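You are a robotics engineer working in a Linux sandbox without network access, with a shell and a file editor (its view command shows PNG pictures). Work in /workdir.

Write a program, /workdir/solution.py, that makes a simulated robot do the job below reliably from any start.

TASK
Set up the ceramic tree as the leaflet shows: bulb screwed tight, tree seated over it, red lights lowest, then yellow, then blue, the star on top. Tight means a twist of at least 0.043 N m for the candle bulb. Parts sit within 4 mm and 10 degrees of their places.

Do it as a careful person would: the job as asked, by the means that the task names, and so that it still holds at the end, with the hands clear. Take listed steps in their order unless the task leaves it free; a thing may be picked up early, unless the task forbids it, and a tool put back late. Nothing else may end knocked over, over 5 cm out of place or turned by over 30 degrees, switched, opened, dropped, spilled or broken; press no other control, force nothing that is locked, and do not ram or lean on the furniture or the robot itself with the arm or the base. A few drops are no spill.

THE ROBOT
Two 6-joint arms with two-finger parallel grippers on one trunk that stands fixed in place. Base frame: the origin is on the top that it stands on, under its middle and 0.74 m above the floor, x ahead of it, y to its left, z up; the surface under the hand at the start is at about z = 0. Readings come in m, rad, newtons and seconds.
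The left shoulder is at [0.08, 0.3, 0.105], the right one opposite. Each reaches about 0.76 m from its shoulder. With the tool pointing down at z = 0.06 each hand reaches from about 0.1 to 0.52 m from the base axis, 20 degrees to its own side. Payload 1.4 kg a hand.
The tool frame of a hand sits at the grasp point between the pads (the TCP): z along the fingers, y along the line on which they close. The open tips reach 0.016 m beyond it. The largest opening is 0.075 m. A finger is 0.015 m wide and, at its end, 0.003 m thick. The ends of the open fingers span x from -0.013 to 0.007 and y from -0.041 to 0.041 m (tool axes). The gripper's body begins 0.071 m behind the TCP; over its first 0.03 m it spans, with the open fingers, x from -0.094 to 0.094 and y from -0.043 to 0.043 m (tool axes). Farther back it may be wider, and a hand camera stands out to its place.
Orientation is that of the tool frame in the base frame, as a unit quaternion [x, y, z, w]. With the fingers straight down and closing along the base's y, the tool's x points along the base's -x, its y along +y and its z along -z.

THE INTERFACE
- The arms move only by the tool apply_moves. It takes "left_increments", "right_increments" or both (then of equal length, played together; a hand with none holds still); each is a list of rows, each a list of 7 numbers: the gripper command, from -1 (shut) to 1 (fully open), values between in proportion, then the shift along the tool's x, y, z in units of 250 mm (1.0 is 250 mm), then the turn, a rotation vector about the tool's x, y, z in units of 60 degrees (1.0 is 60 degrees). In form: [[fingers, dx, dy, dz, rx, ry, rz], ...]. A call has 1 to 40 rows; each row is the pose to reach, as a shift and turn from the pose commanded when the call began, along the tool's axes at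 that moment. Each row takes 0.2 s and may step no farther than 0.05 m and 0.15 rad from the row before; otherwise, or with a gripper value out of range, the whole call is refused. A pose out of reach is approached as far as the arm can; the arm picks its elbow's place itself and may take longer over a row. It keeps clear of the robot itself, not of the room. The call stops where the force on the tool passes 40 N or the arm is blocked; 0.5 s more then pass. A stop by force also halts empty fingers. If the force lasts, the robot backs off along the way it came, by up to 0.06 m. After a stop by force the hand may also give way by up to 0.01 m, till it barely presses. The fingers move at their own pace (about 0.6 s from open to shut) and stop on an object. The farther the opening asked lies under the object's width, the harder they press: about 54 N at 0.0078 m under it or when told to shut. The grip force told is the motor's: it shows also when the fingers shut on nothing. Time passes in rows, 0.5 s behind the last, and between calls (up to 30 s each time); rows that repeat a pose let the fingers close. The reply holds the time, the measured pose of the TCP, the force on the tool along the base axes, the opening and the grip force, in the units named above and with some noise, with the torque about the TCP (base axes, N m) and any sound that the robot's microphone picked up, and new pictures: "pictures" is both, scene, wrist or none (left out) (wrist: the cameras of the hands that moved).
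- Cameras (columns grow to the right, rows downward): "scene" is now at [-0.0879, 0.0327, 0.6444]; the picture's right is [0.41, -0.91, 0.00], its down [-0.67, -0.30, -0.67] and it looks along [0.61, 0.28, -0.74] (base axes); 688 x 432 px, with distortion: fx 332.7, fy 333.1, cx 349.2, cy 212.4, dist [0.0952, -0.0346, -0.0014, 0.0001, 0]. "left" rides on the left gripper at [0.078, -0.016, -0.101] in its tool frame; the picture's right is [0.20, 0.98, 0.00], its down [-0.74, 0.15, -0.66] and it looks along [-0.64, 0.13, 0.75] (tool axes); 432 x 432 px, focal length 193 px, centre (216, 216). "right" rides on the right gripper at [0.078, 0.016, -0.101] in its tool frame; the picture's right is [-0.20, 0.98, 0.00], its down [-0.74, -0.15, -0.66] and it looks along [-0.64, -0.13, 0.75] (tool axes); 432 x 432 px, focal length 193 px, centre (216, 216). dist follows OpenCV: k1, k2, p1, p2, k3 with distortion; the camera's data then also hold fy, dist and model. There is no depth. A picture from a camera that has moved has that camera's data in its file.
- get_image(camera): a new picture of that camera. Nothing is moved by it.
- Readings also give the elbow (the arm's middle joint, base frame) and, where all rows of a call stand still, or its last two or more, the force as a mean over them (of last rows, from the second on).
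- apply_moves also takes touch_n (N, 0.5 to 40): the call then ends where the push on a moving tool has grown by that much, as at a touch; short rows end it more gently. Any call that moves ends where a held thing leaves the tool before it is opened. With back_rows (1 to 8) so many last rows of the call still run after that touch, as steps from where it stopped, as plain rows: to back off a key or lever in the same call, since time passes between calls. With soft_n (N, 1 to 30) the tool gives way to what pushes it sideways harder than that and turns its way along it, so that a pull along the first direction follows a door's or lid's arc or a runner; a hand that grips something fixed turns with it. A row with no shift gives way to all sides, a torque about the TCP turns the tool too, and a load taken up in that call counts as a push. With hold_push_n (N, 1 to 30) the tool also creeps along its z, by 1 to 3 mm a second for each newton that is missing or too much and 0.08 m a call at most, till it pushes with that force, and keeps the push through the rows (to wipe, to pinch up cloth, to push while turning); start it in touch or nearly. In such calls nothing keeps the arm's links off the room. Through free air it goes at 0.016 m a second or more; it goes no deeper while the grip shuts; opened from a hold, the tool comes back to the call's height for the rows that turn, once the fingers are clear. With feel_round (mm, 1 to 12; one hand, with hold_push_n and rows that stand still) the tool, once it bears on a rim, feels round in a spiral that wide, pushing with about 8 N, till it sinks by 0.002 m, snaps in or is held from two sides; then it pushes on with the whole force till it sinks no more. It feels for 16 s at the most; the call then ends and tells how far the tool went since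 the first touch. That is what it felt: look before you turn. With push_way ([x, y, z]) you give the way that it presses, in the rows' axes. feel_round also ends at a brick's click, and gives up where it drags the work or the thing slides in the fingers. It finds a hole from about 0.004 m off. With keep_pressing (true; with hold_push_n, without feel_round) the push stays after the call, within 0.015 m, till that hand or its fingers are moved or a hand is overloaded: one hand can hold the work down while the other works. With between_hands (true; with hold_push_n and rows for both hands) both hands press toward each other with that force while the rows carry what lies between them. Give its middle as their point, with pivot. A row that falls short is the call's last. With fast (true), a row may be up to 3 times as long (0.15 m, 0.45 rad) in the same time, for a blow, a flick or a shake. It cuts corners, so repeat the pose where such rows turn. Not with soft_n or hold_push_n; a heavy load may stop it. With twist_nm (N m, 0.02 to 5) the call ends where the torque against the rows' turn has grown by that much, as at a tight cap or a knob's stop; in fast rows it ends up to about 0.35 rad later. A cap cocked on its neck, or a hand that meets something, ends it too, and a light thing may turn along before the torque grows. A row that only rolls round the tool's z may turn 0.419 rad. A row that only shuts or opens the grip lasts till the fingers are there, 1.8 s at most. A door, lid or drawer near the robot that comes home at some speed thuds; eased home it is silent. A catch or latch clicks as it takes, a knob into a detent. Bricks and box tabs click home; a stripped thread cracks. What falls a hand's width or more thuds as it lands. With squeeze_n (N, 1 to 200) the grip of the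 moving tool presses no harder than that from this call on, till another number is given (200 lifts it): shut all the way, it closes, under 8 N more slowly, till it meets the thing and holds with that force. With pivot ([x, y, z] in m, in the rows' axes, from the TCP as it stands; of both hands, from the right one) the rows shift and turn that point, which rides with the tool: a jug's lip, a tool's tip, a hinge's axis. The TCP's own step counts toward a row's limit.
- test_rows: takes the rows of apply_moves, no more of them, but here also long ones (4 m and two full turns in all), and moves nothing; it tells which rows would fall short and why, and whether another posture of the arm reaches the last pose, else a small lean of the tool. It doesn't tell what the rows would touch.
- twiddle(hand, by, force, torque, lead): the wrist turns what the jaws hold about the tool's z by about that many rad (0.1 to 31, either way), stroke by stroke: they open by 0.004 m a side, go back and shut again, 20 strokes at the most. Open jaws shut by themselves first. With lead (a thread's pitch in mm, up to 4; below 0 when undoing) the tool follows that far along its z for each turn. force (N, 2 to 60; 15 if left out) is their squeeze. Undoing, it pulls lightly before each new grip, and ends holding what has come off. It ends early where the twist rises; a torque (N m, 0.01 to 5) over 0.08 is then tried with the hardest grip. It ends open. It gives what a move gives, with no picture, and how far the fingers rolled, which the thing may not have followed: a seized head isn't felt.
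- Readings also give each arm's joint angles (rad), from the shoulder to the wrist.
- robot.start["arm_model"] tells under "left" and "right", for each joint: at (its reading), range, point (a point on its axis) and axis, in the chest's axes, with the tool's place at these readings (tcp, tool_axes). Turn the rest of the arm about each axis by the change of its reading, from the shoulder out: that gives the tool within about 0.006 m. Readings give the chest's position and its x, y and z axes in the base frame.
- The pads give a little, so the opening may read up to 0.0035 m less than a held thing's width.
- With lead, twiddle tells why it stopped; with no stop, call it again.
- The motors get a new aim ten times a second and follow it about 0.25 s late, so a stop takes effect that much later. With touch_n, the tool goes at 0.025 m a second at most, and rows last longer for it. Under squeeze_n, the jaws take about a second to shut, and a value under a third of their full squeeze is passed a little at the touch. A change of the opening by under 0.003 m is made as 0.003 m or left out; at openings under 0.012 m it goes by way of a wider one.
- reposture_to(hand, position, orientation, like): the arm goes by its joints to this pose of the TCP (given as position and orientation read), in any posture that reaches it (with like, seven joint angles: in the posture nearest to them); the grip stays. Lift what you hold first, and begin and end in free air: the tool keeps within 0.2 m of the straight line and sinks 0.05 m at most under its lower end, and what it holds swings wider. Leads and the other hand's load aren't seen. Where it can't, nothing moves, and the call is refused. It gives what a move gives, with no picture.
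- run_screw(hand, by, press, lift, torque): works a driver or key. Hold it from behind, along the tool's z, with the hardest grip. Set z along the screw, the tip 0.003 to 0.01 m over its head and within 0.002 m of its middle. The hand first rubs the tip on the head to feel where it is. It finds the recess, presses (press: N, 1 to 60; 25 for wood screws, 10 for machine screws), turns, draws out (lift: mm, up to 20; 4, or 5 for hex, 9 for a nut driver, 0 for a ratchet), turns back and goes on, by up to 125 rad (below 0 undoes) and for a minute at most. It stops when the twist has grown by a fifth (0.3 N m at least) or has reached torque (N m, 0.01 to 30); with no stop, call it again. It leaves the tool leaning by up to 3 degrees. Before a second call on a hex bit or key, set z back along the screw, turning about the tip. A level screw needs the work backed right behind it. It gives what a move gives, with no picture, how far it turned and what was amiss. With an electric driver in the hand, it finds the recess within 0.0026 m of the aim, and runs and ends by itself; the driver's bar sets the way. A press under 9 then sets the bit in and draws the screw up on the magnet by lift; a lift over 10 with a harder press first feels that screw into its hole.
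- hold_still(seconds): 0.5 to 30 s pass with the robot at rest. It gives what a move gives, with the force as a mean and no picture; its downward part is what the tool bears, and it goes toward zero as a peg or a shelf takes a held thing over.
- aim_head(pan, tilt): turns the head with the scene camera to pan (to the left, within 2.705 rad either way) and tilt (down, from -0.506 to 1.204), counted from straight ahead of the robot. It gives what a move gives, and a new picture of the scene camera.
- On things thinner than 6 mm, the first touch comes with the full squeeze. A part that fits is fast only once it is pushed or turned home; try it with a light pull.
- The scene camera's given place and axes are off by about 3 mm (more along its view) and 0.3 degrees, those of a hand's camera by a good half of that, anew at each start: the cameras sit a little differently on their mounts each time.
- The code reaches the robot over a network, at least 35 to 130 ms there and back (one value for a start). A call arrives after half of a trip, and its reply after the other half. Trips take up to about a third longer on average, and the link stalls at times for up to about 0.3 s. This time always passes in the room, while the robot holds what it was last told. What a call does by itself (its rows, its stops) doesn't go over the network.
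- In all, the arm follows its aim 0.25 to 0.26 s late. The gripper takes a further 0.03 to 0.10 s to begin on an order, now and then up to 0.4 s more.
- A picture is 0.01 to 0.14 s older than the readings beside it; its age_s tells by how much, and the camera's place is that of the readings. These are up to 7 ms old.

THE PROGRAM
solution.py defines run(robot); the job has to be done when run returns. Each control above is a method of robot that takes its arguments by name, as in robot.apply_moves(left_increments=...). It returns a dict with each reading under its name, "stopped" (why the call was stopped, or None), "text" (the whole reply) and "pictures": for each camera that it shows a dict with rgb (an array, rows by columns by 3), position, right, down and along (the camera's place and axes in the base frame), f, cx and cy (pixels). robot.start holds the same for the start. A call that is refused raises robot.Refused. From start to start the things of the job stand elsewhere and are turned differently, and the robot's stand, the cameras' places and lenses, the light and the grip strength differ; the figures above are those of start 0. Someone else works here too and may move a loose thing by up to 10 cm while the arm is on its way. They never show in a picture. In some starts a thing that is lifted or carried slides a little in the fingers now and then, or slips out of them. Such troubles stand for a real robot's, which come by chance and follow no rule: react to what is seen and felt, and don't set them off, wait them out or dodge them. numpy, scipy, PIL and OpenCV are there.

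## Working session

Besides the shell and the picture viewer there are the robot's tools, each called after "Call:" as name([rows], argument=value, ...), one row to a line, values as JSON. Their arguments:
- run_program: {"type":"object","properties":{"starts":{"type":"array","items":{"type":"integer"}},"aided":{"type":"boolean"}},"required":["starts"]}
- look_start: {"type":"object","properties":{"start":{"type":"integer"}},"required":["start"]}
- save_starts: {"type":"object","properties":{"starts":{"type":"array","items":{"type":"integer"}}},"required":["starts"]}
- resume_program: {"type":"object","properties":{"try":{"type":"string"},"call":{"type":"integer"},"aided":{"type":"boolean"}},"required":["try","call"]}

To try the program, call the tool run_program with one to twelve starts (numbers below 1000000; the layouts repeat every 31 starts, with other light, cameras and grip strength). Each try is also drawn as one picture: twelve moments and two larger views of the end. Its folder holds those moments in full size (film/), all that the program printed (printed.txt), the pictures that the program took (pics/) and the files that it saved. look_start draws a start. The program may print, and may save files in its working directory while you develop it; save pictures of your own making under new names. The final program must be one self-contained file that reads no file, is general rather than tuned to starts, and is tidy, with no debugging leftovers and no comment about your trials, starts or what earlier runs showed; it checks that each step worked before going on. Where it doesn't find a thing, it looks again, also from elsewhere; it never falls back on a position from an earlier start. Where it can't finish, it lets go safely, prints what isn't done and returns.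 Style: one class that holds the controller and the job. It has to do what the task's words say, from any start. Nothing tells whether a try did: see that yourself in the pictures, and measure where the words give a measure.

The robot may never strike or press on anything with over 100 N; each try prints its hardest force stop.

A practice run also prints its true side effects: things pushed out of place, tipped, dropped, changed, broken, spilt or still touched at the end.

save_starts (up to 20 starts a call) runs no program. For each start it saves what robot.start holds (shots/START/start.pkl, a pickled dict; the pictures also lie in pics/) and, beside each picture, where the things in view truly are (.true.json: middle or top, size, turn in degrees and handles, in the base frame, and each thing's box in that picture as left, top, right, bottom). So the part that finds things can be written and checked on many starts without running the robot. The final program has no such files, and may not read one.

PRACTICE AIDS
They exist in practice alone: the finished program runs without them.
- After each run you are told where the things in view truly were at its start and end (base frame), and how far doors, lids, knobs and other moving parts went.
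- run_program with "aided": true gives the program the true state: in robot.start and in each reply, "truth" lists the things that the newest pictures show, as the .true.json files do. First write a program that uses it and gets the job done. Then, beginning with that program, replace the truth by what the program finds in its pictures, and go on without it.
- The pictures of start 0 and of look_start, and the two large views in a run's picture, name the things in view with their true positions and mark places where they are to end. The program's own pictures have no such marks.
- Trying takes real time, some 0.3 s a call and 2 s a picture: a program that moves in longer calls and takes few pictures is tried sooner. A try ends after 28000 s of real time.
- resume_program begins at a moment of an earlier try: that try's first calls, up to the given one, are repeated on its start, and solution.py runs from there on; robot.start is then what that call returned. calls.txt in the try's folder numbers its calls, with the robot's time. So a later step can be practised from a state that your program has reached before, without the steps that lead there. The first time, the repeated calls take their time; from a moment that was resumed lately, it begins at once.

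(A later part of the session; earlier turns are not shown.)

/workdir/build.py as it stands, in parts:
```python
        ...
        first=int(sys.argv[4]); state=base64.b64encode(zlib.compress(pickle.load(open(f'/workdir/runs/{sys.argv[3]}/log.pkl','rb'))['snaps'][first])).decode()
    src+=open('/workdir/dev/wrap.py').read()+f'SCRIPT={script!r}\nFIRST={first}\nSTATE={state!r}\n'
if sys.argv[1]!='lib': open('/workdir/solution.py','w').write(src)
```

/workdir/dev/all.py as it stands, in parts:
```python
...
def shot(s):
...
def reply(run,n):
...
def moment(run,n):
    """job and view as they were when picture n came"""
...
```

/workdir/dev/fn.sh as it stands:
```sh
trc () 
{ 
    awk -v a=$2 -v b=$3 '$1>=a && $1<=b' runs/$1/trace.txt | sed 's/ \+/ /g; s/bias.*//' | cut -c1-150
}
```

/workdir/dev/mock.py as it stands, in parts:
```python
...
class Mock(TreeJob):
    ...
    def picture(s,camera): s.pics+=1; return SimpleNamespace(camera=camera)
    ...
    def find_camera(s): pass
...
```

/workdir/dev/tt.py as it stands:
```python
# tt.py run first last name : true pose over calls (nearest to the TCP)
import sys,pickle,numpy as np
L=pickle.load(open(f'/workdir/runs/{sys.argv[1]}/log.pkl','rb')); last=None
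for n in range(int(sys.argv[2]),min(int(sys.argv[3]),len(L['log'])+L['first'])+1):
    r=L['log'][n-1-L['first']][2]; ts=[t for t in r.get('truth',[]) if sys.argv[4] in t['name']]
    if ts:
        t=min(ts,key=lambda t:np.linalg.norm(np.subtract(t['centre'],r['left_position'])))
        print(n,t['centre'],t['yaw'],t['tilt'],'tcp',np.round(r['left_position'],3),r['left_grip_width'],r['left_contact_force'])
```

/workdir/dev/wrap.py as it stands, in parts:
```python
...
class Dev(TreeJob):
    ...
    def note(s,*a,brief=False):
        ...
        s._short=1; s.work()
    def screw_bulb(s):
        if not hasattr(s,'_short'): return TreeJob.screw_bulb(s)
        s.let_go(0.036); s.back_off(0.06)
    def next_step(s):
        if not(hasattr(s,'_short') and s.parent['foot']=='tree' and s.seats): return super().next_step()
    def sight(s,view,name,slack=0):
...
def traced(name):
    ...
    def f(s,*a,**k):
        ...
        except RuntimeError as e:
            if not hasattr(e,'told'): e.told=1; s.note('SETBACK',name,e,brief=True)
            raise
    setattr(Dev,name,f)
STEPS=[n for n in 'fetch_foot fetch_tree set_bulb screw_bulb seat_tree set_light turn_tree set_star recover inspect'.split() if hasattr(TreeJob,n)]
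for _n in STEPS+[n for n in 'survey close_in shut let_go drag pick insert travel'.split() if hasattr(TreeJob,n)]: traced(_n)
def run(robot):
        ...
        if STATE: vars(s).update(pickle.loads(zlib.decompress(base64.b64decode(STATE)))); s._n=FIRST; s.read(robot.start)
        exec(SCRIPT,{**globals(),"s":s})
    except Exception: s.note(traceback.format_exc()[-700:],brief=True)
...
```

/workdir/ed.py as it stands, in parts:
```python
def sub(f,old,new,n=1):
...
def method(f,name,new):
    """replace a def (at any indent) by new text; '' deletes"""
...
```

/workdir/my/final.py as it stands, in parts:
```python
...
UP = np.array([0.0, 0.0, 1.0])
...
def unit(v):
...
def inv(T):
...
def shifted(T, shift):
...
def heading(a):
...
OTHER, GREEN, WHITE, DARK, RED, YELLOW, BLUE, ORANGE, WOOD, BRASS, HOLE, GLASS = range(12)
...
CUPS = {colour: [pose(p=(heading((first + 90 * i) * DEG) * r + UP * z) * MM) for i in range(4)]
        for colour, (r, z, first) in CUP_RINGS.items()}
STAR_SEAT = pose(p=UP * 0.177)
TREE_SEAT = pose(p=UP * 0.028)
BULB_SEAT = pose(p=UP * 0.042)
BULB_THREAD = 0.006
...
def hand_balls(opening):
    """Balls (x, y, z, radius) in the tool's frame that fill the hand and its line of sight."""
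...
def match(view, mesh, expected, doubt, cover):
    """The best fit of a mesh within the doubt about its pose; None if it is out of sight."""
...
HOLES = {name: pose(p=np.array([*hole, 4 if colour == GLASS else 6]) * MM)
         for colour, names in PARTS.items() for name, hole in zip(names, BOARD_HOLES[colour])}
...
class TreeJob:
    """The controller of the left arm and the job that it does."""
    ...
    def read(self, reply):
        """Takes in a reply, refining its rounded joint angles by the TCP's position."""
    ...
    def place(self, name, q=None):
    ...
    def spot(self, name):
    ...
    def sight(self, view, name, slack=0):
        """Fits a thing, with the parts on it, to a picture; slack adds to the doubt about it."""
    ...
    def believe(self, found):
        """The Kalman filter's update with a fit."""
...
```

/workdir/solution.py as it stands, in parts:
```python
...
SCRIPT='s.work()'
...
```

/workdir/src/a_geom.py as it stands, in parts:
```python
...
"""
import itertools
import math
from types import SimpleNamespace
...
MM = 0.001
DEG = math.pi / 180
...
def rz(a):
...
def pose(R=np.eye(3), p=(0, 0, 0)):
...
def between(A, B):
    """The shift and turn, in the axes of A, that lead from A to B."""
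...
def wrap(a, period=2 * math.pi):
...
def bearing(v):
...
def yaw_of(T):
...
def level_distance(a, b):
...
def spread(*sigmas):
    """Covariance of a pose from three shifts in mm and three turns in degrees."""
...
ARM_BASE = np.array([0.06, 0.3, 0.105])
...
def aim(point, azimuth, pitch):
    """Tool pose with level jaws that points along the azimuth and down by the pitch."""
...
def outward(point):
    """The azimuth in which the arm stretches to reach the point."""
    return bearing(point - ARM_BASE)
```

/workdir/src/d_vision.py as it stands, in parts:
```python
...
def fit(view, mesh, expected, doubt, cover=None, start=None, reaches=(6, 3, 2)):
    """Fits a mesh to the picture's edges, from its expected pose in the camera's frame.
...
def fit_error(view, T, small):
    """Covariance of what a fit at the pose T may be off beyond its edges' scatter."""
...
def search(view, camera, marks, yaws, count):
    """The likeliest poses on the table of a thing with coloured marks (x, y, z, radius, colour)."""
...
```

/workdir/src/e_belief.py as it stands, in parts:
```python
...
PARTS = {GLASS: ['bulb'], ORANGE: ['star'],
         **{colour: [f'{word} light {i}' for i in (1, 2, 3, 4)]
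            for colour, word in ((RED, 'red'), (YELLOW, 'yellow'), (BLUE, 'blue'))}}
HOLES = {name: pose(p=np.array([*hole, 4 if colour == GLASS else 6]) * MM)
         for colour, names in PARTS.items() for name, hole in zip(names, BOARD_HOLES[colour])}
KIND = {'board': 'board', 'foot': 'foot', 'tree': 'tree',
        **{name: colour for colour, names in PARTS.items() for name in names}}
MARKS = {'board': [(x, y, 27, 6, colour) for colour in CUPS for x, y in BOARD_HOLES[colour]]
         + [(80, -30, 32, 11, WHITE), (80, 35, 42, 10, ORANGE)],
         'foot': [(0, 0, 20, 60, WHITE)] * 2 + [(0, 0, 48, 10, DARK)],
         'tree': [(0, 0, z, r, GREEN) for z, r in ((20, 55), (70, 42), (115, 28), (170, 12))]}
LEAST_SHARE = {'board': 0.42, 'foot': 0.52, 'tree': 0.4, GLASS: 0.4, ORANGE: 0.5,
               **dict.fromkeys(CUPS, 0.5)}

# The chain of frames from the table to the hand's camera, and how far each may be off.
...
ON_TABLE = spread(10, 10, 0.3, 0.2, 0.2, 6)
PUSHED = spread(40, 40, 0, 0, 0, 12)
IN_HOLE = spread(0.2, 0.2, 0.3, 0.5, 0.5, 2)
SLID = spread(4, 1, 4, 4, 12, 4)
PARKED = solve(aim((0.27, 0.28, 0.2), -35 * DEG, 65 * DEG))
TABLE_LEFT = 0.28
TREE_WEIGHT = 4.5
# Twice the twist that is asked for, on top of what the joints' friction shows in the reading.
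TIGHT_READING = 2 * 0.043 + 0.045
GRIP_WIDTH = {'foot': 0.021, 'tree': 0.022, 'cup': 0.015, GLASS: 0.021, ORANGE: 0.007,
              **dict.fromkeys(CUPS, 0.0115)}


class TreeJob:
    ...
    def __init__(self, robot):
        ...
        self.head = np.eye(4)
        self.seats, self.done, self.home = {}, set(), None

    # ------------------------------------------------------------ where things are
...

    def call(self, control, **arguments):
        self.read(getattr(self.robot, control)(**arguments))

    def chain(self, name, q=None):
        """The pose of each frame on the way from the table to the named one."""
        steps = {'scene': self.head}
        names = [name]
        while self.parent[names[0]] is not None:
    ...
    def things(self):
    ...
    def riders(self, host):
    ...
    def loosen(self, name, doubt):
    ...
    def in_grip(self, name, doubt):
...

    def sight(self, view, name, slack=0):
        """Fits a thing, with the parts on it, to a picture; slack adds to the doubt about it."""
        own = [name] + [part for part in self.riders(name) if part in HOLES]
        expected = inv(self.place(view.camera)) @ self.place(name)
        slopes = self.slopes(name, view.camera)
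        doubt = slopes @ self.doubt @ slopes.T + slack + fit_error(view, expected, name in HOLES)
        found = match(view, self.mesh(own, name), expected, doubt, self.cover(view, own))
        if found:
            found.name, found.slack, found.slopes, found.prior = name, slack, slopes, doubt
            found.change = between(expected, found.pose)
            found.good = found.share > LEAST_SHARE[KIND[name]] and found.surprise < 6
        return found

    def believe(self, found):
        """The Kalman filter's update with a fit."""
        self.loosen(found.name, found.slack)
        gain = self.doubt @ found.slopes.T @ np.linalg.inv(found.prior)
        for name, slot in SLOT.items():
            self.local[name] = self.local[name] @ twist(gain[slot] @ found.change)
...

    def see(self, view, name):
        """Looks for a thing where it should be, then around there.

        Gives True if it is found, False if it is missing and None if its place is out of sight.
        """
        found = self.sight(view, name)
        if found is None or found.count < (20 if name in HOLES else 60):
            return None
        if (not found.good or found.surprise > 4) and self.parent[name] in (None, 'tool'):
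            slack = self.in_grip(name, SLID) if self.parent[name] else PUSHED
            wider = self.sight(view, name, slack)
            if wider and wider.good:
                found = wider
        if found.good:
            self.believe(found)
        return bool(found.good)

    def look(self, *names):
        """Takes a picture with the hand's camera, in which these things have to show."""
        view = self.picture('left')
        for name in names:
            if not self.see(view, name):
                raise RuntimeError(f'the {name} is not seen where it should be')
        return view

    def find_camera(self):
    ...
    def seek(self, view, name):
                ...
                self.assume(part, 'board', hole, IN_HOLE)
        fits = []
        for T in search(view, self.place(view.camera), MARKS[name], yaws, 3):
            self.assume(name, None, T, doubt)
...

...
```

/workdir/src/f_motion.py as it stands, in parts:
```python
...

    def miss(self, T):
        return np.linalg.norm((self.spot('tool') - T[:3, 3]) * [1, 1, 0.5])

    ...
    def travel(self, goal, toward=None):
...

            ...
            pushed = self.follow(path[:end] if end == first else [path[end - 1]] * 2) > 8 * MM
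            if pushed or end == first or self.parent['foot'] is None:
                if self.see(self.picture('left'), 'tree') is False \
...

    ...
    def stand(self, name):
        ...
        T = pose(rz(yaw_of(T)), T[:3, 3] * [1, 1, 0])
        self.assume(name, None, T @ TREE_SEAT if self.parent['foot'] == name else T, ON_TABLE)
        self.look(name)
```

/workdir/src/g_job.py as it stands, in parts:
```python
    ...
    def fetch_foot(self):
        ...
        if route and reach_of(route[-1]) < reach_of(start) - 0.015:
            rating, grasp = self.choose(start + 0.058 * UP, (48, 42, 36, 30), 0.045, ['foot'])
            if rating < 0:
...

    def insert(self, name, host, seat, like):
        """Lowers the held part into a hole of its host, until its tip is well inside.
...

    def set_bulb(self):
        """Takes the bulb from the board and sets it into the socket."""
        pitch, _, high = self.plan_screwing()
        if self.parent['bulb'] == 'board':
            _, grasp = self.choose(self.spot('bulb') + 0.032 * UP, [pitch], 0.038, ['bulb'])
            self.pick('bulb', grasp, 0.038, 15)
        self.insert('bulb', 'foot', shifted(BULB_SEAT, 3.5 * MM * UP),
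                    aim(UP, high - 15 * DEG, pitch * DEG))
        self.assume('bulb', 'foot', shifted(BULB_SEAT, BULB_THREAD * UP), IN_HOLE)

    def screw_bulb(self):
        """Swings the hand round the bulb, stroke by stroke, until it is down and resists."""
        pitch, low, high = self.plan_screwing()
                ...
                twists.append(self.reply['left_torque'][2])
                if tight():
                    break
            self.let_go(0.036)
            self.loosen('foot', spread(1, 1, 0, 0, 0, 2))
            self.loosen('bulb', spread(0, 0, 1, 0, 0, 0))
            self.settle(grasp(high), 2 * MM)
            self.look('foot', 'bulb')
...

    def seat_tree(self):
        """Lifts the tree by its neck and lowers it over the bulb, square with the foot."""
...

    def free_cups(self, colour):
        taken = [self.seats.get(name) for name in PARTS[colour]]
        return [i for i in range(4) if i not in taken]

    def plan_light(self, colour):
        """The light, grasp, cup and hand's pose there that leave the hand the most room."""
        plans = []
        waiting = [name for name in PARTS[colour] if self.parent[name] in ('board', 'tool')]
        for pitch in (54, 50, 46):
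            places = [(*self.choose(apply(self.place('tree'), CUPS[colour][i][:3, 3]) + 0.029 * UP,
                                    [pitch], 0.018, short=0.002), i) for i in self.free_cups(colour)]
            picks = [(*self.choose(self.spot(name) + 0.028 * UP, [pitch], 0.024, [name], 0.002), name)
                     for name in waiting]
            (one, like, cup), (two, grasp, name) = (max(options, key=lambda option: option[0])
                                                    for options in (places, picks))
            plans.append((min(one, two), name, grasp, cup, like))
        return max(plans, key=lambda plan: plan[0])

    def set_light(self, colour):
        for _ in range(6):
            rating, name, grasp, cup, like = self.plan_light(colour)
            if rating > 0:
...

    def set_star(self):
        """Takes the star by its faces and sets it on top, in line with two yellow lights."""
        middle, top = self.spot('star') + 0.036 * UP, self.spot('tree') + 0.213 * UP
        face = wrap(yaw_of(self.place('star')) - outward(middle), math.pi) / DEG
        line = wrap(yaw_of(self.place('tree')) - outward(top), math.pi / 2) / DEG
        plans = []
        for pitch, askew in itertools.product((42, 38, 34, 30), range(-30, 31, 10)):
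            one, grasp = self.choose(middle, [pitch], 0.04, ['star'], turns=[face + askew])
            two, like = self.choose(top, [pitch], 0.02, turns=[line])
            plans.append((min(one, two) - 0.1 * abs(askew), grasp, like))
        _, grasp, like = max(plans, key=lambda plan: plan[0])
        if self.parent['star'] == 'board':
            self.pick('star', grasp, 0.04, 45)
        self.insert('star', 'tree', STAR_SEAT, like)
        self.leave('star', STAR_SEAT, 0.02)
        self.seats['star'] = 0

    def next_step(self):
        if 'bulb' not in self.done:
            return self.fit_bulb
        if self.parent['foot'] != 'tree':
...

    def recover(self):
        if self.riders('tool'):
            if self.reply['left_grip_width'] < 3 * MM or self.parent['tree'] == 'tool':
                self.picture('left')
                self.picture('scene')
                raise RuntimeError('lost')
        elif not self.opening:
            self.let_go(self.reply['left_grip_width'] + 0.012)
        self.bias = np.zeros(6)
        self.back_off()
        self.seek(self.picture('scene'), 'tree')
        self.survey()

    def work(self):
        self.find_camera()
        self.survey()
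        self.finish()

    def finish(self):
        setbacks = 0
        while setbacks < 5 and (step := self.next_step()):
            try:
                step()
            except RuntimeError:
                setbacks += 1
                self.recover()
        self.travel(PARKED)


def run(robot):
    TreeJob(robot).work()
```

View /workdir/my/m.jpg

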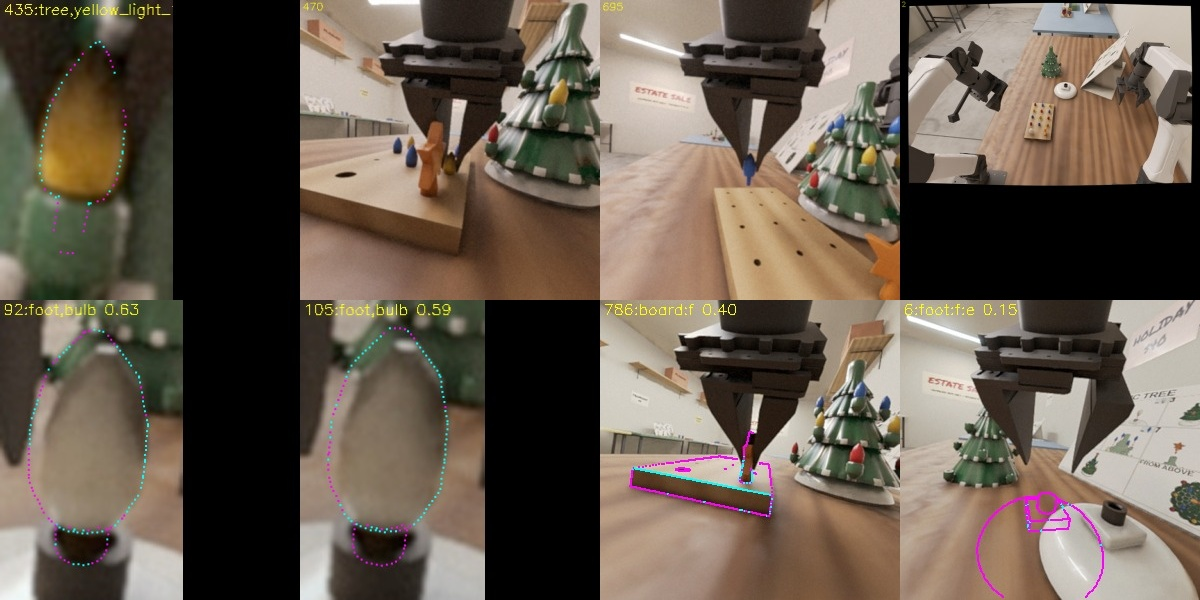

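```bash
cd /workdir; . dev/fn.sh; python3 dev/tt.py 020_start18 84 186 bulb | awk 'NR%9==1' | cut -c1-100; cat > /tmp/a.py <<'E'
exec(open('/workdir/dev/all.py').read())
from collections import Counter
for nm in('candle bulb','peg light','tree star','glazed tree','tree foot'):
    print(nm,Counter(tuple(t['size']) for s in range(31) if s!=26 for t in shot(s)['truth'] if t['name']==nm))
E
python3 /tmp/a.py; trc 020_start18 76 116 | grep "saw" | cut -c1-140; python3 dev/tt.py 020_start18 92 92 foot
```

```text
84 [0.426, -0.001, 0.073] -128.0 0 tcp [ 0.428 -0.001  0.079] 0.0207 [0.0, 1.5, 0.2]
93 [0.426, -0.001, 0.072] 128.0 0 tcp [ 0.428 -0.     0.081] 0.0357 [1.0, -0.5, 0.3]
102 [0.426, -0.001, 0.072] 6.0 0 tcp [ 0.426 -0.003  0.084] 0.0366 [1.3, -1.0, 0.0]
111 [0.426, -0.001, 0.071] -114.0 0 tcp [ 0.427 -0.001  0.08 ] 0.0207 [-1.9, 1.8, 0.2]
120 [0.426, -0.001, 0.07] 156.0 0 tcp [ 0.428 -0.002  0.077] 0.0207 [-1.1, 1.1, -0.3]
129 [0.426, -0.001, 0.07] 96.0 0 tcp [ 0.427 -0.     0.08 ] 0.0205 [0.3, -1.7, 1.8]
138 [0.426, -0.001, 0.069] 5.0 0 tcp [ 0.427 -0.     0.079] 0.0207 [1.1, 0.5, -0.2]
147 [0.426, -0.001, 0.068] -114.0 0 tcp [ 0.426 -0.001  0.078] 0.0357 [-0.4, 1.2, 0.2]
156 [0.426, -0.001, 0.067] 125.0 0 tcp [ 0.428 -0.001  0.077] 0.0357 [-0.8, 2.8, -0.6]
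165 [0.425, -0.002, 0.067] 50.0 0 tcp [0.427 0.001 0.076] 0.0209 [2.5, -0.7, 0.4]
174 [0.425, -0.002, 0.067] 50.0 0 tcp [ 0.425 -0.001  0.077] 0.0212 [0.9, -2.9, 0.8]
183 [0.425, -0.002, 0.067] 40.0 0 tcp [ 0.426 -0.001  0.08 ] 0.0357 [-0.2, -0.3, 1.6]
candle bulb Counter({(0.022, 0.022, 0.049): 30})
peg light Counter({(0.012, 0.012, 0.034): 360})
tree star Counter({(0.042, 0.012, 0.058): 30})
glazed tree Counter({(0.139, 0.139, 0.187): 30})
tree foot Counter({(0.136, 0.136, 0.054): 30})
76 saw board sh 0.77 n 691 sur 0.7 [ 0.3 -1.1 0.2 -0.1 -0. 0.1] at [336.6 153.3 0.1] err
76 saw bulb sh 0.80 n 107 sur 0.5 [ 0.1 -0.1 0.2 0.9 1.3 0.3] at [250.1 166.4 59.6] err [-6.7 -1.7 0.3] 1 0.5 1
79 saw foot sh 0.78 n 442 sur 2.0 [-0.9 1.3 -0.1 0.3 0.3 -1.5] at [416.8 -3.5 -0. ] err [-9.2 -1.6 -0. ] 4 0.0 0
79 saw bulb sh 0.84 n 101 sur 0.8 [ 0.1 -0.2 -0.2 -0. 0.1 0.2] at [416. -4.1 70. ] err [-8. -2. -1.3] 1 0.2 0
81 saw foot sh 0.79 n 453 sur 1.3 [ 0.4 0.5 -0.3 0.1 0. -0.6] at [416.8 -3.5 -0. ] err [-9.2 -1.5 -0. ] 3 0.0 0
81 saw bulb sh 0.82 n 109 sur 0.9 [ 0.9 -0.9 0.6 0.1 -0.1 0.5] at [415.8 -4.2 58.6] err [-8.1 -2. -1.7] 3 0.4 0
84 saw foot sh 0.79 n 482 sur 1.0 [-0.3 -0. -0.3 0. -0. -0.4] at [416.7 -3.5 -0. ] err [-9.3 -2.6 -0. ] 3 0.0 0
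84 saw bulb sh 0.79 n 89 sur 1.0 [ 0.5 -0.2 0.2 1. 0.8 0.7] at [417. -3.6 47.2] err [-9.1 -2.4 -1.1] 3 0.4 0
92 saw foot sh 0.79 n 588 sur 1.3 [-0.7 0.4 -0.3 0.2 -0. -2.2] at [416.2 -3.5 -0. ] err [-9.8 -2.6 -0. ] 1 0.0 0
92 saw bulb sh 0.63 n 134 sur 5.4 [-6.1 -4. 6.1 5.8 -9.9 -0.8] at [414.5 -3.8 49.2] err [-11.8 -2.4 1.9] 40 1.2 0
105 saw foot sh 0.73 n 601 sur 0.9 [ 0.5 0.6 -0.6 0.2 0.1 -0.8] at [414.9 -4. -0. ] err [-11.1 -3. -0. ] 0 0.0 0
105 saw bulb sh 0.61 n 127 sur 3.3 [-3.9 -3.1 2.6 6. -7.5 0. ] at [414.6 -3.9 48.7] err [-11.8 -2.4 1.4] -19 1.4 0
115 saw foot sh 0.74 n 603 sur 0.7 [ 0.3 0.4 -0.4 0.1 0.2 0.1] at [415. -4.1 -0. ] err [-11. -3.1 -0. ] 0 0.0 0
115 saw bulb sh 0.77 n 114 sur 3.7 [-0.2 -0.8 -2.8 1.8 -1. 1. ] at [414.4 -4.8 45.8] err [-11.9 -3.4 -0.5] 14 1.1 0
92 [0.426, -0.001, 0.027] 168.0 0 tcp [ 0.428 -0.001  0.083] 0.0357 [-0.4, 2.5, -0.5]
```

```bash
cd /workdir; cat ed.py; cat > dev/ff.py <<'E'
# ff.py every RUNS : shares of true and false fits
exec(open('/workdir/dev/all.py').read())
import re,copy
rng=np.random.default_rng(0); S={}
for run in sys.argv[2:]:
    ev={}
    for l in open(f'/workdir/runs/{run}/trace.txt'):
        m=re.match(r'(\d+)  saw (.*?) sh ',l)
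        if m: ev.setdefault(int(m[1]),[]).append(m[2])
    for n in list(ev)[3::int(sys.argv[1])]:
        j,v=moment(run,n)
        for name in ev[n]:
            if name not in j.parent: continue
            f=j.sight(v,name)
            if not f: continue
            keep=j.local[name]; T=j.place(name)
            d=unit(np.cross(UP,T[:3,3]-j.spot(v.camera)))*rng.choice([-1,1])*0.03 if name in HOLES else heading(rng.uniform(0,7))*rng.uniform(0.025,0.06)
            j.local[name]=keep@inv(T)@shifted(T,d); g=j.sight(v,name); j.local[name]=keep
            ok=g and g.count>=(20 if name in HOLES else 60) and g.surprise<6 and np.linalg.norm(g.change[:3])<0.015
            S.setdefault((name.split()[0],v.camera),[]).append((f.share,f.surprise,g.share if ok else 0))
            if f.good: j.believe(f)
for k,v in S.items():
    v=np.array(v); print(k,len(v),'true',np.percentile(v[:,0],[0,2,50]),'sur',np.percentile(v[:,1],[50,98,100]),'false',np.percentile(v[:,2],[50,95,100]))
E
time python3 dev/ff.py 2 020_start14 020_start15 020_start17 020_start18 020_start20
```

```text
def sub(f,old,new,n=1):
    f='/workdir/'+(f if '/' in f else 'src/'+f); s=open(f).read()
    assert s.count(old)==n,(f,s.count(old),old[:60])
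    open(f,'w').write(s.replace(old,new))
def method(f,name,new):
    """replace a def (at any indent) by new text; '' deletes"""
    import re
    f='/workdir/'+(f if '/' in f else 'src/'+f); s=open(f).read()
    m=re.search(r'^( *)def '+name+r'\(',s,re.M); ind=len(m.group(1))
    e=re.search(r'\n\n+(?= {0,%d}[^ \n])|\n*\Z'%ind,s[m.end():])
    a,b=m.start(),m.end()+e.start()
    s=s[:a]+new.strip('\n')+s[b:] if new else s[:a]+s[m.end()+e.end():]
    open(f,'w').write(s)
('foot', 'left') 52 true [0.73 0.74 0.79] sur [0.61 1.91 1.98] false [0.19 0.24 0.25]
('tree', 'left') 276 true [0.52 0.55 0.66] sur [0.89 2.83 5.59] false [0.11 0.24 0.42]
('board', 'left') 184 true [0.43 0.5  0.78] sur [0.8  1.58 2.11] false [0.13 0.33 0.5 ]
('bulb', 'left') 34 true [0.56 0.58 0.84] sur [0.81 5.38 5.58] false [0.33 0.41 0.42]
('red', 'left') 65 true [0.47 0.56 0.77] sur [1.29 3.12 3.48] false [0.   0.13 0.15]
('yellow', 'left') 63 true [0.43 0.52 0.82] sur [0.91 1.8  2.36] false [0.01 0.15 0.31]
('blue', 'left') 59 true [0.58 0.59 0.84] sur [1.14 2.84 2.99] false [0.   0.03 0.14]
('star', 'left') 12 true [0.62 0.64 0.76] sur [0.79 1.47 1.59] false [0.   0.02 0.02]
('foot', 'scene') 24 true [0.85 0.85 0.91] sur [0.43 1.43 1.46] false [0.24 0.31 0.32]
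('tree', 'scene') 53 true [0.72 0.73 0.79] sur [1.05 2.39 4.27] false [0.14 0.26 0.29]
('board', 'scene') 3 true [0.73 0.73 0.73] sur [1.14 1.62 1.64] false [0.13 0.22 0.22]
real	1m32.375s
user	1m30.350s
sys	0m0.622s
```

```bash
cd /workdir; cp -r src /tmp/src020; cat > /tmp/e.py <<'E'
from ed import *
sub('d_vision.py',"    fits = []\n    for turn in","    fits = [fit(view, mesh, expected, doubt, cover, reaches=(2, 2))]\n    for turn in")
sub('e_belief.py',"""LEAST_SHARE = {'board': 0.42, 'foot': 0.52, 'tree': 0.4, GLASS: 0.4, ORANGE: 0.5,
               **dict.fromkeys(CUPS, 0.5)}
""","""# How much of its outline has to show for a thing to count as seen, and as seen beyond doubt.
LEAST_SHARE = {'board': 0.34, 'foot': 0.48, 'tree': 0.4, GLASS: 0.42, ORANGE: 0.34,
               **dict.fromkeys(CUPS, 0.34)}
SURE_SHARE = 0.53
""")
sub('e_belief.py',"        self.seats, self.done, self.home = {}, set(), None\n","""        self.seats, self.home = {}, None
        self.setbacks, self.chance = 0, np.random.default_rng(0)
""")
method('e_belief.py','call','''
    def call(self, control, **arguments):
        try:
            self.read(getattr(self.robot, control)(**arguments))
        except self.robot.Refused as refusal:
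            raise RuntimeError(f'the robot refuses: {refusal}') from refusal
''')
method('e_belief.py','sight','''
    def sight(self, view, name, slack=0):
        """Fits a thing, with the parts on it, to a picture; None if too little of it is in sight.

        slack adds to the doubt about the thing's place.
        """
        own = [name] + [part for part in self.riders(name) if part in HOLES]
        expected = inv(self.place(view.camera)) @ self.place(name)
        slopes = self.slopes(name, view.camera)
        doubt = slopes @ self.doubt @ slopes.T + slack + fit_error(view, expected, name in HOLES)
        found = match(view, self.mesh(own, name), expected, doubt, self.cover(view, own))
        if found is None or found.count < (20 if name in HOLES else 60):
            return None
        found.name, found.slack, found.slopes, found.prior = name, slack, slopes, doubt
        found.change = between(expected, found.pose)
        found.good = found.share > LEAST_SHARE[KIND[name]] and found.surprise < 6
        return found
''')
method('e_belief.py','see','''
    def see(self, view, name):
        """Looks for a thing where it should be, then around there.

        Gives True if it is found, False if it is missing and None if its place is out of sight.
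        """
        found = self.sight(view, name)
        if found is None:
            return None
        strained = not found.good or found.surprise > 4
        if (strained or found.share < SURE_SHARE) and self.parent[name] in (None, 'tool'):
            slack = self.in_grip(name, SLID) if self.parent[name] else PUSHED
            wider = self.sight(view, name, slack)
            if wider and wider.good and wider.share > found.share + (-0.05 if strained else 0.08):
                found = wider
        if found.good:
            self.believe(found)
        return bool(found.good)
''')
method('e_belief.py','seek','''
    def footing(self, name):
        """The pose, over its place on the table, of a thing that stands there."""
        return TREE_SEAT if name == 'tree' and name in self.seats else np.eye(4)

    def seek(self, view, name):
        """Searches the whole picture for a thing on the table; True if it is found."""
        known = self.sight(view, name) if name in self.parent else None
        if known and known.good and known.share > SURE_SHARE:
            return self.see(view, name)
        yaws = np.arange(0, 360, 4) * DEG if name == 'board' else [yaw_of(self.local[name])]
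        doubt = ON_TABLE + spread(0, 0, 0, 0, 0, 0 if name == 'board' else 40)
        before = self.parent.copy(), self.local.copy(), self.doubt.copy()
        if name not in self.parent and name == 'board':
            for part, hole in HOLES.items():
                self.assume(part, 'board', hole, IN_HOLE)
        fits, footing = [], self.footing(name)
        for T in search(view, inv(footing) @ self.place(view.camera), MARKS[name], yaws, 3):
            self.assume(name, None, footing @ T, doubt)
            found = self.sight(view, name)
            if found and found.good and found.share > SURE_SHARE:
                fits.append((found, footing @ T))
        if not fits:
            self.parent, self.local, self.doubt = before
            return bool(known and self.see(view, name))
        found, self.local[name] = max(fits, key=lambda pair: pair[0].share)
        self.believe(found)
        return True
''')
sub('a_geom.py','''    return bearing(point - ARM_BASE)''','''    return bearing(point - ARM_BASE)


def around(point, pitches, short=0.0, turns=range(-85, 86, 5)):
    """Tool poses that stop just short of a point, at pitches and turns from outward in degrees."""
    return [aim(point - short * heading(azimuth), azimuth, pitch * DEG)
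            for pitch in pitches for azimuth in outward(point) + np.array(turns) * DEG]''')
method('f_motion.py','choose','''
    def choose(self, poses, opening, ignored=()):
        """The one of some tool poses that leaves the hand most room: its rating and the pose.

        Steep and straight poses are preferred; after setbacks, other good ones get their turn.
        """
        balls = np.vstack([hand_balls(opening), hand_balls(opening / 2)])
        pillars, options = self.pillars(ignored), []
        for T in poses:
            rating = self.rate(T, balls, pillars)
            turn = abs(wrap(bearing(T[:3, 2]) - outward(T[:3, 3])))
            change = (rating > 3) * self.setbacks * self.chance.random()
            options.append((rating - 1.2 * turn - 7 * T[2, 2] + 2 * change, rating, T))
        return max(options, key=lambda option: option[0])[1:]
''')
G='g_job.py'
sub(G,"self.choose(start + 0.058 * UP, (48, 42, 36, 30), 0.045, ['foot'])","self.choose(around(start + 0.058 * UP, (48, 42, 36, 30)), 0.045,\n                                        ['foot'])")
method(G,'pick','''
    def pick(self, name, grasp):
        """Draws a part out of the hole in which it stands."""
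        host = self.parent[name]
        self.close_in(host, grasp, OPENING[KIND[name]])
        self.shut(name, 15 if name == 'bulb' else 45)
        self.loosen(name, self.in_grip(name, spread(0.2, 0.4, 0.2, 1.5, 0.5, 1.5)))
        self.glance(host, name)
        self.attach(name, 'tool')
        self.loosen(name, self.in_grip(name, spread(0.2, 0.2, 0.2, 1, 0.7, 1)))
        self.glide(shifted(self.place('tool'), 0.02 * UP), 0.003)
        self.glide(shifted(self.place('tool'), 0.04 * UP))
        self.check_grip(name)
        self.glance(host, name)
''')
sub('e_belief.py','''    def look(self, *names):
        """Takes a picture with the hand's camera, in which these things have to show."""
        view = self.picture('left')
        for name in names:
            if not self.see(view, name):
                raise RuntimeError(f'the {name} is not seen where it should be')
        return view
''','''    def glance(self, *names, camera='left'):
        """Takes a picture and learns what it shows of these things."""
        view = self.picture(camera)
        return [self.see(view, name) for name in names]

    def look(self, *names):
        """Takes a picture with the hand's camera, in which these things have to show."""
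        for name, seen in zip(names, self.glance(*names)):
            if not seen:
                raise RuntimeError(f'the {name} is not seen where it should be')
''')
sub('e_belief.py',"              **dict.fromkeys(CUPS, 0.0115)}\n","              **dict.fromkeys(CUPS, 0.0115)}\nOPENING = {GLASS: 0.038, ORANGE: 0.04, **dict.fromkeys(CUPS, 0.024)}\n")
sub('f_motion.py',"""                if self.see(self.picture('left'), 'tree') is False \\
                        or level_distance(self.spot('tree'), place) > 0.012:""","""                if False in self.glance('tree') or level_distance(self.spot('tree'), place) > 0.012:""")
method(G,'set_bulb','''
    def set_bulb(self):
        """Takes the bulb from the board and sets it into the socket."""
        if self.parent['bulb'] != 'tool':
            self.fetch_foot()
            self.fetch_tree()
            grasps = around(self.spot('bulb') + 0.032 * UP, self.plan_screwing()[:1])
            self.pick('bulb', self.choose(grasps, OPENING[GLASS], ['bulb'])[1])
        seat = shifted(BULB_SEAT, 3.5 * MM * UP)
        self.insert('bulb', 'foot', seat, self.plan_holding('bulb', 'foot', seat)[1])
        self.assume('bulb', 'foot', shifted(BULB_SEAT, BULB_THREAD * UP), IN_HOLE)
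''')
sub(G,"    def insert(self, name, host, seat, like):",'''    def plan_holding(self, name, host, seat, turns=range(-85, 86, 5)):
        """The best way to hold the part in the hand into a seat: its rating and the tool's pose."""
        point = (self.place(host) @ seat)[:3, 3]
        poses = [self.holding(name, T, point) for T in around(point, [50], turns=turns)]
        return self.choose(poses, GRIP_WIDTH[KIND[name]] + 7 * MM)

    def insert(self, name, host, seat, like):''')
sub(G,"self.loosen('foot', spread(1, 1, 0, 0, 0, 2))","self.loosen('foot', spread(1, 1, 0, 0, 0, 12 if max(twists) > TIGHT_READING else 2))")
sub(G,"""            if tight():
                return self.back_off(0.06)
""","""            if tight():
                self.seats['bulb'] = BULB_SEAT
                self.back_off(0.06)
                self.glance('foot')
                return
""")
method(G,'seat_tree','''
    def grip_tree(self):
        """Grips the tree by its neck, so that it can be carried to the foot, and bears it."""
        self.fetch_tree()
        start, end = self.spot('tree'), self.spot('foot')
        turn = wrap(yaw_of(self.place('foot')) - yaw_of(self.place('tree')), 90 * DEG)
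        balls, pillars = hand_balls(0.045), self.pillars(['tree'])
        options = []
        for pitch, side in itertools.product((20, 15, 10), range(-30, 31, 5)):
            azimuth = outward(start) + side * DEG
            poses = [aim(start + (end - start) * part + (0.174 + height) * UP,
                         azimuth + turn * part, pitch * DEG)
                     for part, height in ((0, 0), (0.3, 0.11), (1, 0.11))]
            rating = min(self.rate(T, balls, pillars, 0.02) for T in poses)
            options.append((rating + 0.2 * pitch - 0.05 * abs(side), poses[0]))
        self.close_in('tree', max(options, key=lambda option: option[0])[1], 0.045)
        self.shut('tree')
        self.attach('tree', 'tool')
        self.load = TREE_WEIGHT * UP
        self.follow([self.q] * 8, free=False)
        self.loosen('play', spread(2, 1, 2, 0.5, 0.5, 0.5))

    def seat_tree(self):
        """Lowers the tree over the bulb, and turns it to and fro till it sinks onto the foot."""
        if self.parent['tree'] != 'tool':
            self.grip_tree()
        start = self.spot('tree') * [1, 1, 0]
        turn = wrap(yaw_of(self.place('foot')) - yaw_of(self.place('tree')), 90 * DEG)

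        def goal(part, height, wiggle=0):
            tree, foot = self.place('tree'), self.place('foot')
            yaw = yaw_of(foot) - turn * (1 - part)
            yaw = yaw_of(tree) + wrap(yaw - yaw_of(tree), 90 * DEG) + wiggle * DEG
            point = start + (foot[:3, 3] - start) * part + height * UP
            return pose(rz(yaw), point) @ inv(self.local['tree'])

        def look():
            self.check_grip('tree')
            self.loosen('tree', self.in_grip('tree', spread(0.5, 0.2, 0.5, 0.5, 2, 0.5)))
            self.glance('tree')
            view = self.picture('scene')
            if self.see(view, 'foot') is False:
                self.seek(view, 'foot')
            self.see(view, 'tree')

        def seated():
            return self.spot('tree')[2] < TREE_SEAT[2, 3] + 3.5 * MM

        stages = [(1, 0.05), (1, 0.045)]
        if level_distance(start, self.spot('foot')) > 0.012 or self.spot('tree')[2] > 0.07:
            stages[:0] = (0.3, 0.11), (0.65, 0.11), (1, 0.11), (1, 0.105), (1, 0.07)
        if self.spot('tree')[2] < 0.02:
            stages[:0] = (0, 0.02), (0.1, 0.06)
        self.load = TREE_WEIGHT * UP
        for part, height in stages:
            self.settle(goal(part, height), (1 if part == 1 else 4) * MM)
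            look()
        self.glide(goal(1, 0.022), 3 * MM, free=False)
        self.load = np.zeros(3)
        for wiggle in (0, 5, -5, 10, -10, 18, -18, 30, -30, 0):
            self.glide(goal(1, 0.022, wiggle), 3 * MM, free=False)
            look()
            if seated():
                break
        self.let_go(0.05)
        self.attach('tree', None)
        self.loosen('tree', spread(2, 2, 3, 1, 1, 2))
        self.loosen('foot', spread(2, 2, 0, 0, 0, 2))
        self.back_off()
        self.look('tree')
        self.travel(PARKED)
        for camera in ('scene', 'left'):
            self.glance('tree', 'foot', camera=camera)
        if not seated() or level_distance(self.spot('tree'), self.spot('foot')) > 6 * MM:
            raise RuntimeError('the tree does not sit on its foot')
        self.seats['tree'], self.home = TREE_SEAT, self.spot('tree')
        self.assume('foot', 'tree', inv(TREE_SEAT), IN_HOLE)
''')
method(G,'free_cups','''
    def free_cups(self, colour):
        return [cup for cup in CUPS[colour]
                if not any(np.array_equal(cup, seat) for seat in self.seats.values())]
''')
method(G,'plan_light','''
    def plan_light(self, colour):
        """The light and grasp that leave the hand most room, also at a cup, and their rating."""
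        waiting = [name for name in PARTS[colour] if name not in self.seats]
        waiting = [name for name in waiting if self.parent[name] == 'tree'] or waiting
        cups = [(self.place('tree') @ cup)[:3, 3] + 0.029 * UP for cup in self.free_cups(colour)]
        plans = []
        for pitch in (54, 50, 46, 42):
            limit = max(self.choose(around(cup, [pitch], 2 * MM), 0.018)[0] for cup in cups)
            for name in waiting:
                grasps = around(self.spot(name) + 0.028 * UP, [pitch], 2 * MM)
                rating, grasp = self.choose(grasps, OPENING[colour], [name])
                if self.parent[name] == 'tree':
                    limit = rating
                plans.append((min(rating, limit) + 0.01 * rating, name, grasp))
        return max(plans, key=lambda plan: plan[0])
''')
method(G,'set_light','''
    def pick_light(self, colour):
        """Turns the tree until an empty cup is within reach, and takes a light for it."""
        for _ in range(6):
            rating, name, grasp = self.plan_light(colour)
            if rating > min(self.setbacks, 2):
                self.pick(name, grasp)
                return
            tree = self.place('tree')
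            angles = np.array([wrap(bearing(-tree[:3, :3] @ cup[:3, 3]) - outward(tree[:3, 3]))
                               for cup in self.free_cups(colour)])
            limit = (55 if colour == RED else 80) * DEG
            if np.abs(angles).max() < limit + 10 * DEG:
                limit = 0
            self.turn_tree(min((-side * ((side * angles % (2 * math.pi)).max() - limit)
                                for side in (-1, 1)), key=abs))
        raise RuntimeError('no empty cup comes within reach')

    def set_light(self, colour):
        """Sets one more light of this colour into its ring of cups."""
        if not self.riders('tool'):
            self.pick_light(colour)
        name = self.riders('tool')[0]
        rating, like, cup = max(((*self.plan_holding(name, 'tree', cup), cup)
                                 for cup in self.free_cups(colour)), key=lambda plan: plan[0])
        self.set_part(name, cup, rating, like)

    def set_part(self, name, seat, rating, like):
        """Sets the held part into the tree, or back into the board if its grip won't do."""
        if rating < -2 or self.setbacks == 2:
            self.put_back(name)
            raise RuntimeError(f'the {name} needs a new grip')
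        self.insert(name, 'tree', seat, like)
        self.leave(name, 'tree', seat)
        self.seats[name] = seat

    def put_back(self, name):
        self.insert(name, 'board', HOLES[name], self.plan_holding(name, 'board', HOLES[name])[1])
        self.leave(name, 'board', HOLES[name])
''')
method(G,'leave','''
    def leave(self, name, host, seat):
        """Lets a part drop home in its hole, and sees that it has."""
        yaw = yaw_of(inv(self.place(host)) @ self.place(name))
        self.let_go(max(GRIP_WIDTH[KIND[name]] + 7 * MM, 0.018))
        self.assume(name, host, seat @ pose(rz(yaw)), spread(0.4, 0.4, 2, 2.5, 2.5, 4))
        self.back_off(0.035)
        if not all(self.glance(host, name)):
            self.back_off(0.035)
            self.look(host, name)
        if self.local[name][2, 3] > seat[2, 3] + 3 * MM:
            raise RuntimeError(f'the {name} has not dropped home')
''')
method(G,'set_star','''
    def set_star(self):
        """Takes the star by its faces and sets it on top, in line with two yellow lights."""
        top = self.spot('tree') + 0.213 * UP
        line = wrap(yaw_of(self.place('tree')) - outward(top), math.pi / 2) / DEG
        if self.parent['star'] != 'tool':
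            middle = self.spot('star') + 0.036 * UP
            face = wrap(yaw_of(self.place('star')) - outward(middle), math.pi) / DEG
            plans = []
            for pitch, askew in itertools.product((42, 38, 34, 30), range(-30, 31, 10)):
                one, grasp = self.choose(around(middle, [pitch], turns=[face + askew]),
                                         OPENING[ORANGE], ['star'])
                two, _ = self.choose(around(top, [pitch], turns=[line]), 0.02, ['star'])
                plans.append((min(one, two) - 0.1 * abs(askew), grasp))
            self.pick('star', max(plans, key=lambda plan: plan[0])[1])
        self.set_part('star', STAR_SEAT, *self.plan_holding('star', 'tree', STAR_SEAT, [line]))
''')
method(G,'fit_bulb','')
method(G,'finish','')
method(G,'next_step','''
    # ------------------------------------------------------------ the whole job

    def undone(self):
        return [name for name in ORDER if name not in self.seats]

    def advance(self):
        """Does the next step of the job."""
        name = self.undone()[0]
        if name == 'bulb':
            if self.parent[name] != 'foot':
                self.set_bulb()
            self.screw_bulb()
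        elif name == 'tree':
            self.seat_tree()
        elif name == 'star':
            self.set_star()
        else:
            self.set_light(KIND[name])
''')
method(G,'recover','''
    def recover(self):
        """Frees the hand after a setback and finds out anew where things are."""
        for name in self.riders('tool'):
            if self.opening or self.reply['left_grip_width'] < 3 * MM:
                self.attach(name, None)
            elif name == 'tree':
                return
            else:
                self.glide(shifted(self.place('tool'), 0.015 * UP), 0.003)
        if not self.opening and not self.riders('tool'):
            self.let_go(self.reply['left_grip_width'] + 0.012)
        self.load, self.bias = np.zeros(3), np.zeros(6)
        self.back_off()
        self.seek(self.picture('scene'), 'tree')
        self.survey()

    def wind_up(self):
        """Puts down what is still in the hand and takes the arm out of the way."""
        for name in self.riders('tool'):
            if name in HOLES:
                with contextlib.suppress(RuntimeError):
                    self.put_back(name)
        for name in self.riders('tool'):
            with contextlib.suppress(RuntimeError):
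                self.lower(self.spot(name)[2])
        with contextlib.suppress(RuntimeError):
            if not self.opening:
                self.let_go(self.reply['left_grip_width'] + 0.02)
                self.back_off()
            self.travel(PARKED)
''')
sub('f_motion.py',"    def miss(self, T):",'''    def lower(self, distance):
        """Lowers the tool by up to a distance, until what it holds comes to rest."""
        start = self.place('tool')
        for depth in np.linspace(0, distance, 2 + int(abs(distance) / 0.01)):
            self.glide(shifted(start, -depth * UP), free=False)
            if self.spot('tool')[2] > start[2, 3] - depth + 0.012:
                return

    def miss(self, T):''')
method(G,'work','''
    def work(self):
        """Goes through the job, trying a step again after a setback."""
        self.find_camera()
        prepare = self.survey
        while self.undone() and self.setbacks < MOST_SETBACKS:
            try:
                if prepare:
                    prepare()
                self.advance()
                prepare, self.setbacks = None, 0
            except RuntimeError as setback:
                print(f'Setback: {setback}.')
                prepare = self.recover
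                self.setbacks += 1
        self.wind_up()
        print(f"Not done: {', '.join(self.undone())}." if self.undone() else 'The tree is set up.')
''')
sub('a_geom.py',"import itertools\n","import contextlib\nimport itertools\n")
sub('e_belief.py',"HOLES = {name","ORDER = ['bulb', 'tree', *PARTS[RED], *PARTS[YELLOW], *PARTS[BLUE], 'star']\nHOLES = {name")
sub('e_belief.py',"TREE_WEIGHT = 4.5\n","TREE_WEIGHT = 4.5\nMOST_SETBACKS = 6\n")
E
PYTHONPATH=/workdir python3 /tmp/e.py; cat dev/mock.py
```

```text
exec(open('/workdir/dev/all.py').read())
def layout(s):
    r=shot(s); st=truth(r,'tree star'); b=truth(r,'candle bulb'); y=bearing(st[:3,3]-b[:3,3])-math.pi/2
    return r,{'board':pose(rz(y),(st[:3,3]-rz(y)@[0.08,0.035,0])*[1,1,0]),'foot':truth(r,'tree foot'),'tree':truth(r,'glazed tree')}
class Mock(TreeJob):
    def __init__(s,start,jig=None):
        r,L=layout(start); super().__init__(SimpleNamespace(start=r)); s.width=0; s.out=[]; s.n=0; s.pics=0; s.strokes=0; s.qs=[]
        if jig: jig(L)
        for k,T in L.items(): s.assume(k,None,T,ON_TABLE)
        for p,h in HOLES.items(): s.assume(p,'board',h,IN_HOLE)
    def follow(s,path,free=True):
        s.q=s.command=path[-1]; s.n+=1; s.qs+=list(path[::3])+[path[-1]]; return 0
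    def drive(s,c,**k): s.reply['left_grip_width']=s.opening or s.width; s.n+=1
    def shut(s,name,sq=200):
        s.width=GRIP_WIDTH[KIND.get(name,name)]; super().shut(name,sq); T=s.place('tool')
        if name=='bulb' and s.parent[name]=='foot':
            s.strokes+=1; s.local['bulb']=BULB_SEAT; s.reply['left_torque']=[0,0,0.2*(s.strokes>2)]
        elif name in('foot','tree'): s.out.append('%s(az%d,p%d)'%(name,(bearing(T[:3,2])-outward(T[:3,3]))/DEG,-math.asin(T[2,2])/DEG))
    def drag(s,name,route):
        a=s.spot(name); super().drag(name,route); s.out.append('r%.3f>%.3f'%(reach_of(a),reach_of(s.spot(name))))
    def picture(s,camera): s.pics+=1; return SimpleNamespace(camera=camera)
    def see(s,view,name): return True
    def sight(s,*a): return None
    def call(s,*a,**k): pass
    def find_camera(s): pass
    def plan_screwing(s):
        p=super().plan_screwing(); s.out.append('screw%d:%d'%(p[0],(p[2]-p[1])/DEG)); return p
    def plan_light(s,c):
        p=super().plan_light(c); s.out.append('%s%.0f/%d'%(p[1][0],p[0],round(-math.asin(p[2][2,2])/DEG)) if p[0]>0 else ''); return p
    def turn_tree(s,a):
        y=yaw_of(s.place('tree')); super().turn_tree(a); s.out[-1]='T%d'%(wrap(yaw_of(s.place('tree'))-y)/DEG)
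    def pick(s,name,g,*a):
        if name=='star': s.out.append('star%d,%d'%(wrap(bearing(g[:3,2])-yaw_of(s.place('star')),math.pi)/DEG,-math.asin(g[2,2])/DEG))
        super().pick(name,g,*a)
if __name__=='__main__':
    for st in map(int,sys.argv[1:]) if len(sys.argv)>1 else [i for i in range(31) if i!=26]:
        m=Mock(st); t=time.time()
        try: m.work()
        except RuntimeError as e: m.out.append('FAIL '+str(e))
        print(st,*m.out[7:],m.n,m.pics,'%.0fs'%(time.time()-t))
```

```bash
cd /workdir; cat > /tmp/e.py <<'E'
from ed import *
G='g_job.py'
sub(G,"        if rating < -2 or self.setbacks == 2:","        if rating < -2:")
sub(G,"""                self.attach(name, None)
            elif name == 'tree':""","""                del self.parent[name]
            elif name == 'tree':""")
sub(G,"""        self.seek(self.picture('scene'), 'tree')
        self.survey()
""","""        self.seek(self.picture('scene'), 'tree')
        self.survey()
        if self.setbacks % 2 == 0:
            for name in self.riders('tool'):
                self.put_back(name)
""")
sub(G,"""        name = self.undone()[0]
        if name == 'bulb':""","""        name = self.undone()[0]
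        lost = [part for part in HOLES if part not in self.parent]
        if lost:
            raise RuntimeError(f'the {lost[0]} is lost')
        if name == 'bulb':""")
sub(G,"        self.find_camera()\n        prepare = self.survey\n","        prepare = self.survey\n")
sub(G,"    TreeJob(robot).work()","    job = TreeJob(robot)\n    job.find_camera()\n    job.work()")
sub('f_motion.py',"        self.assume(name, None, T @ TREE_SEAT if self.parent['foot'] == name else T, ON_TABLE)","        self.assume(name, None, T @ self.footing(name), ON_TABLE)")
sub('f_motion.py',"end == first or self.parent['foot'] is None:","end == first or 'tree' not in self.seats:")
W='dev/wrap.py'
method(W,'screw_bulb','''
    def screw_bulb(s):
        if not hasattr(s,'_short'): return TreeJob.screw_bulb(s)
        s.let_go(0.036); s.back_off(0.06); s.seats['bulb']=BULB_SEAT
''')
method(W,'next_step','''
    def undone(s):
        return [] if hasattr(s,'_short') and len(s.seats)>2 else super().undone()
    def finish(s):
        survey=s.survey; s.survey=lambda:delattr(s,'survey'); s.work()
''')
sub(W,"        exec(SCRIPT","        else: s.find_camera()\n        exec(SCRIPT")
sub(W,"s.note('SETBACK',name,e,brief=True)","s.note('SETBACK',name,e); print(s._n,name,end=' ')")
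sub(W,"recover inspect","recover wind_up")
M='dev/mock.py'
sub(M,"    def call(s,*a,**k): pass\n","    def call(s,*a,**k): pass\n    def seek(s,*a): return True\n")
E
PYTHONPATH=/workdir python3 /tmp/e.py; (python3 dev/mock.py 0 1 2 3 4 5 6 7 8 9 10 11 12 13 14 > /tmp/m1 & python3 dev/mock.py 15 16 17 18 19 20 21 22 23 24 25 57 27 28 29 30 >/tmp/m2; wait); cat /tmp/m1 /tmp/m2 | grep -v "is set up" | sed 's/ \+/ /g; s/screw[^ ]* //g' | cut -c1-220
```

```text
Traceback (most recent call last):
  File "/tmp/e.py", line 31, in <module>
    method(W,'next_step','''
    ~~~~~~^^^^^^^^^^^^^^^^^^
  File "/workdir/ed.py", line 9, in method
    m=re.search(r'^( *)def '+name+r'\(',s,re.M); ind=len(m.group(1))
                                                         ^^^^^^^
AttributeError: 'NoneType' object has no attribute 'group'
Traceback (most recent call last):
  File "/workdir/dev/mock.py", line 38, in <module>
    try: m.work()
         ~~~~~~^^
  File "/workdir/my/final.py", line 1620, in work
    prepare()
    ~~~~~~~^^
  File "/workdir/my/final.py", line 941, in survey
    wanted = [name for name in wanted if not self.seek(view, name)]
                                             ~~~~~~~~~^^^^^^^^^^^^
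  File "/workdir/my/final.py", line 922, in seek
    for T in search(view, inv(footing) @ self.place(view.camera), MARKS[name], yaws, 3):
             ~~~~~~^^^^^^^^^^^^^^^^^^^^^^^^^^^^^^^^^^^^^^^^^^^^^^^^^^^^^^^^^^^^^^^^^^^^
  File "/workdir/my/final.py", line 663, in search
    uv = project(view, seen).astype(np.float32)
         ~~~~~~~^^^^^^^^^^^^
  File "/workdir/my/final.py", line 468, in project
    return points[..., :2] / np.maximum(points[..., 2:], 1e-4) * view.f + view.centre
                                                                 ^^^^^^
AttributeError: 'types.SimpleNamespace' object has no attribute 'f'
Traceback (most recent call last):
  File "/workdir/dev/mock.py", line 38, in <module>
    try: m.work()
         ~~~~~~^^
  File "/workdir/my/final.py", line 1620, in work
    prepare()
    ~~~~~~~^^
  File "/workdir/my/final.py", line 941, in survey
    wanted = [name for name in wanted if not self.seek(view, name)]
                                             ~~~~~~~~~^^^^^^^^^^^^
  File "/workdir/my/final.py", line 922, in seek
    for T in search(view, inv(footing) @ self.place(view.camera), MARKS[name], yaws, 3):
             ~~~~~~^^^^^^^^^^^^^^^^^^^^^^^^^^^^^^^^^^^^^^^^^^^^^^^^^^^^^^^^^^^^^^^^^^^^
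  File "/workdir/my/final.py", line 663, in search
    uv = project(view, seen).astype(np.float32)
         ~~~~~~~^^^^^^^^^^^^
  File "/workdir/my/final.py", line 468, in project
    return points[..., :2] / np.maximum(points[..., 2:], 1e-4) * view.f + view.centre
                                                                 ^^^^^^
AttributeError: 'types.SimpleNamespace' object has no attribute 'f'
```

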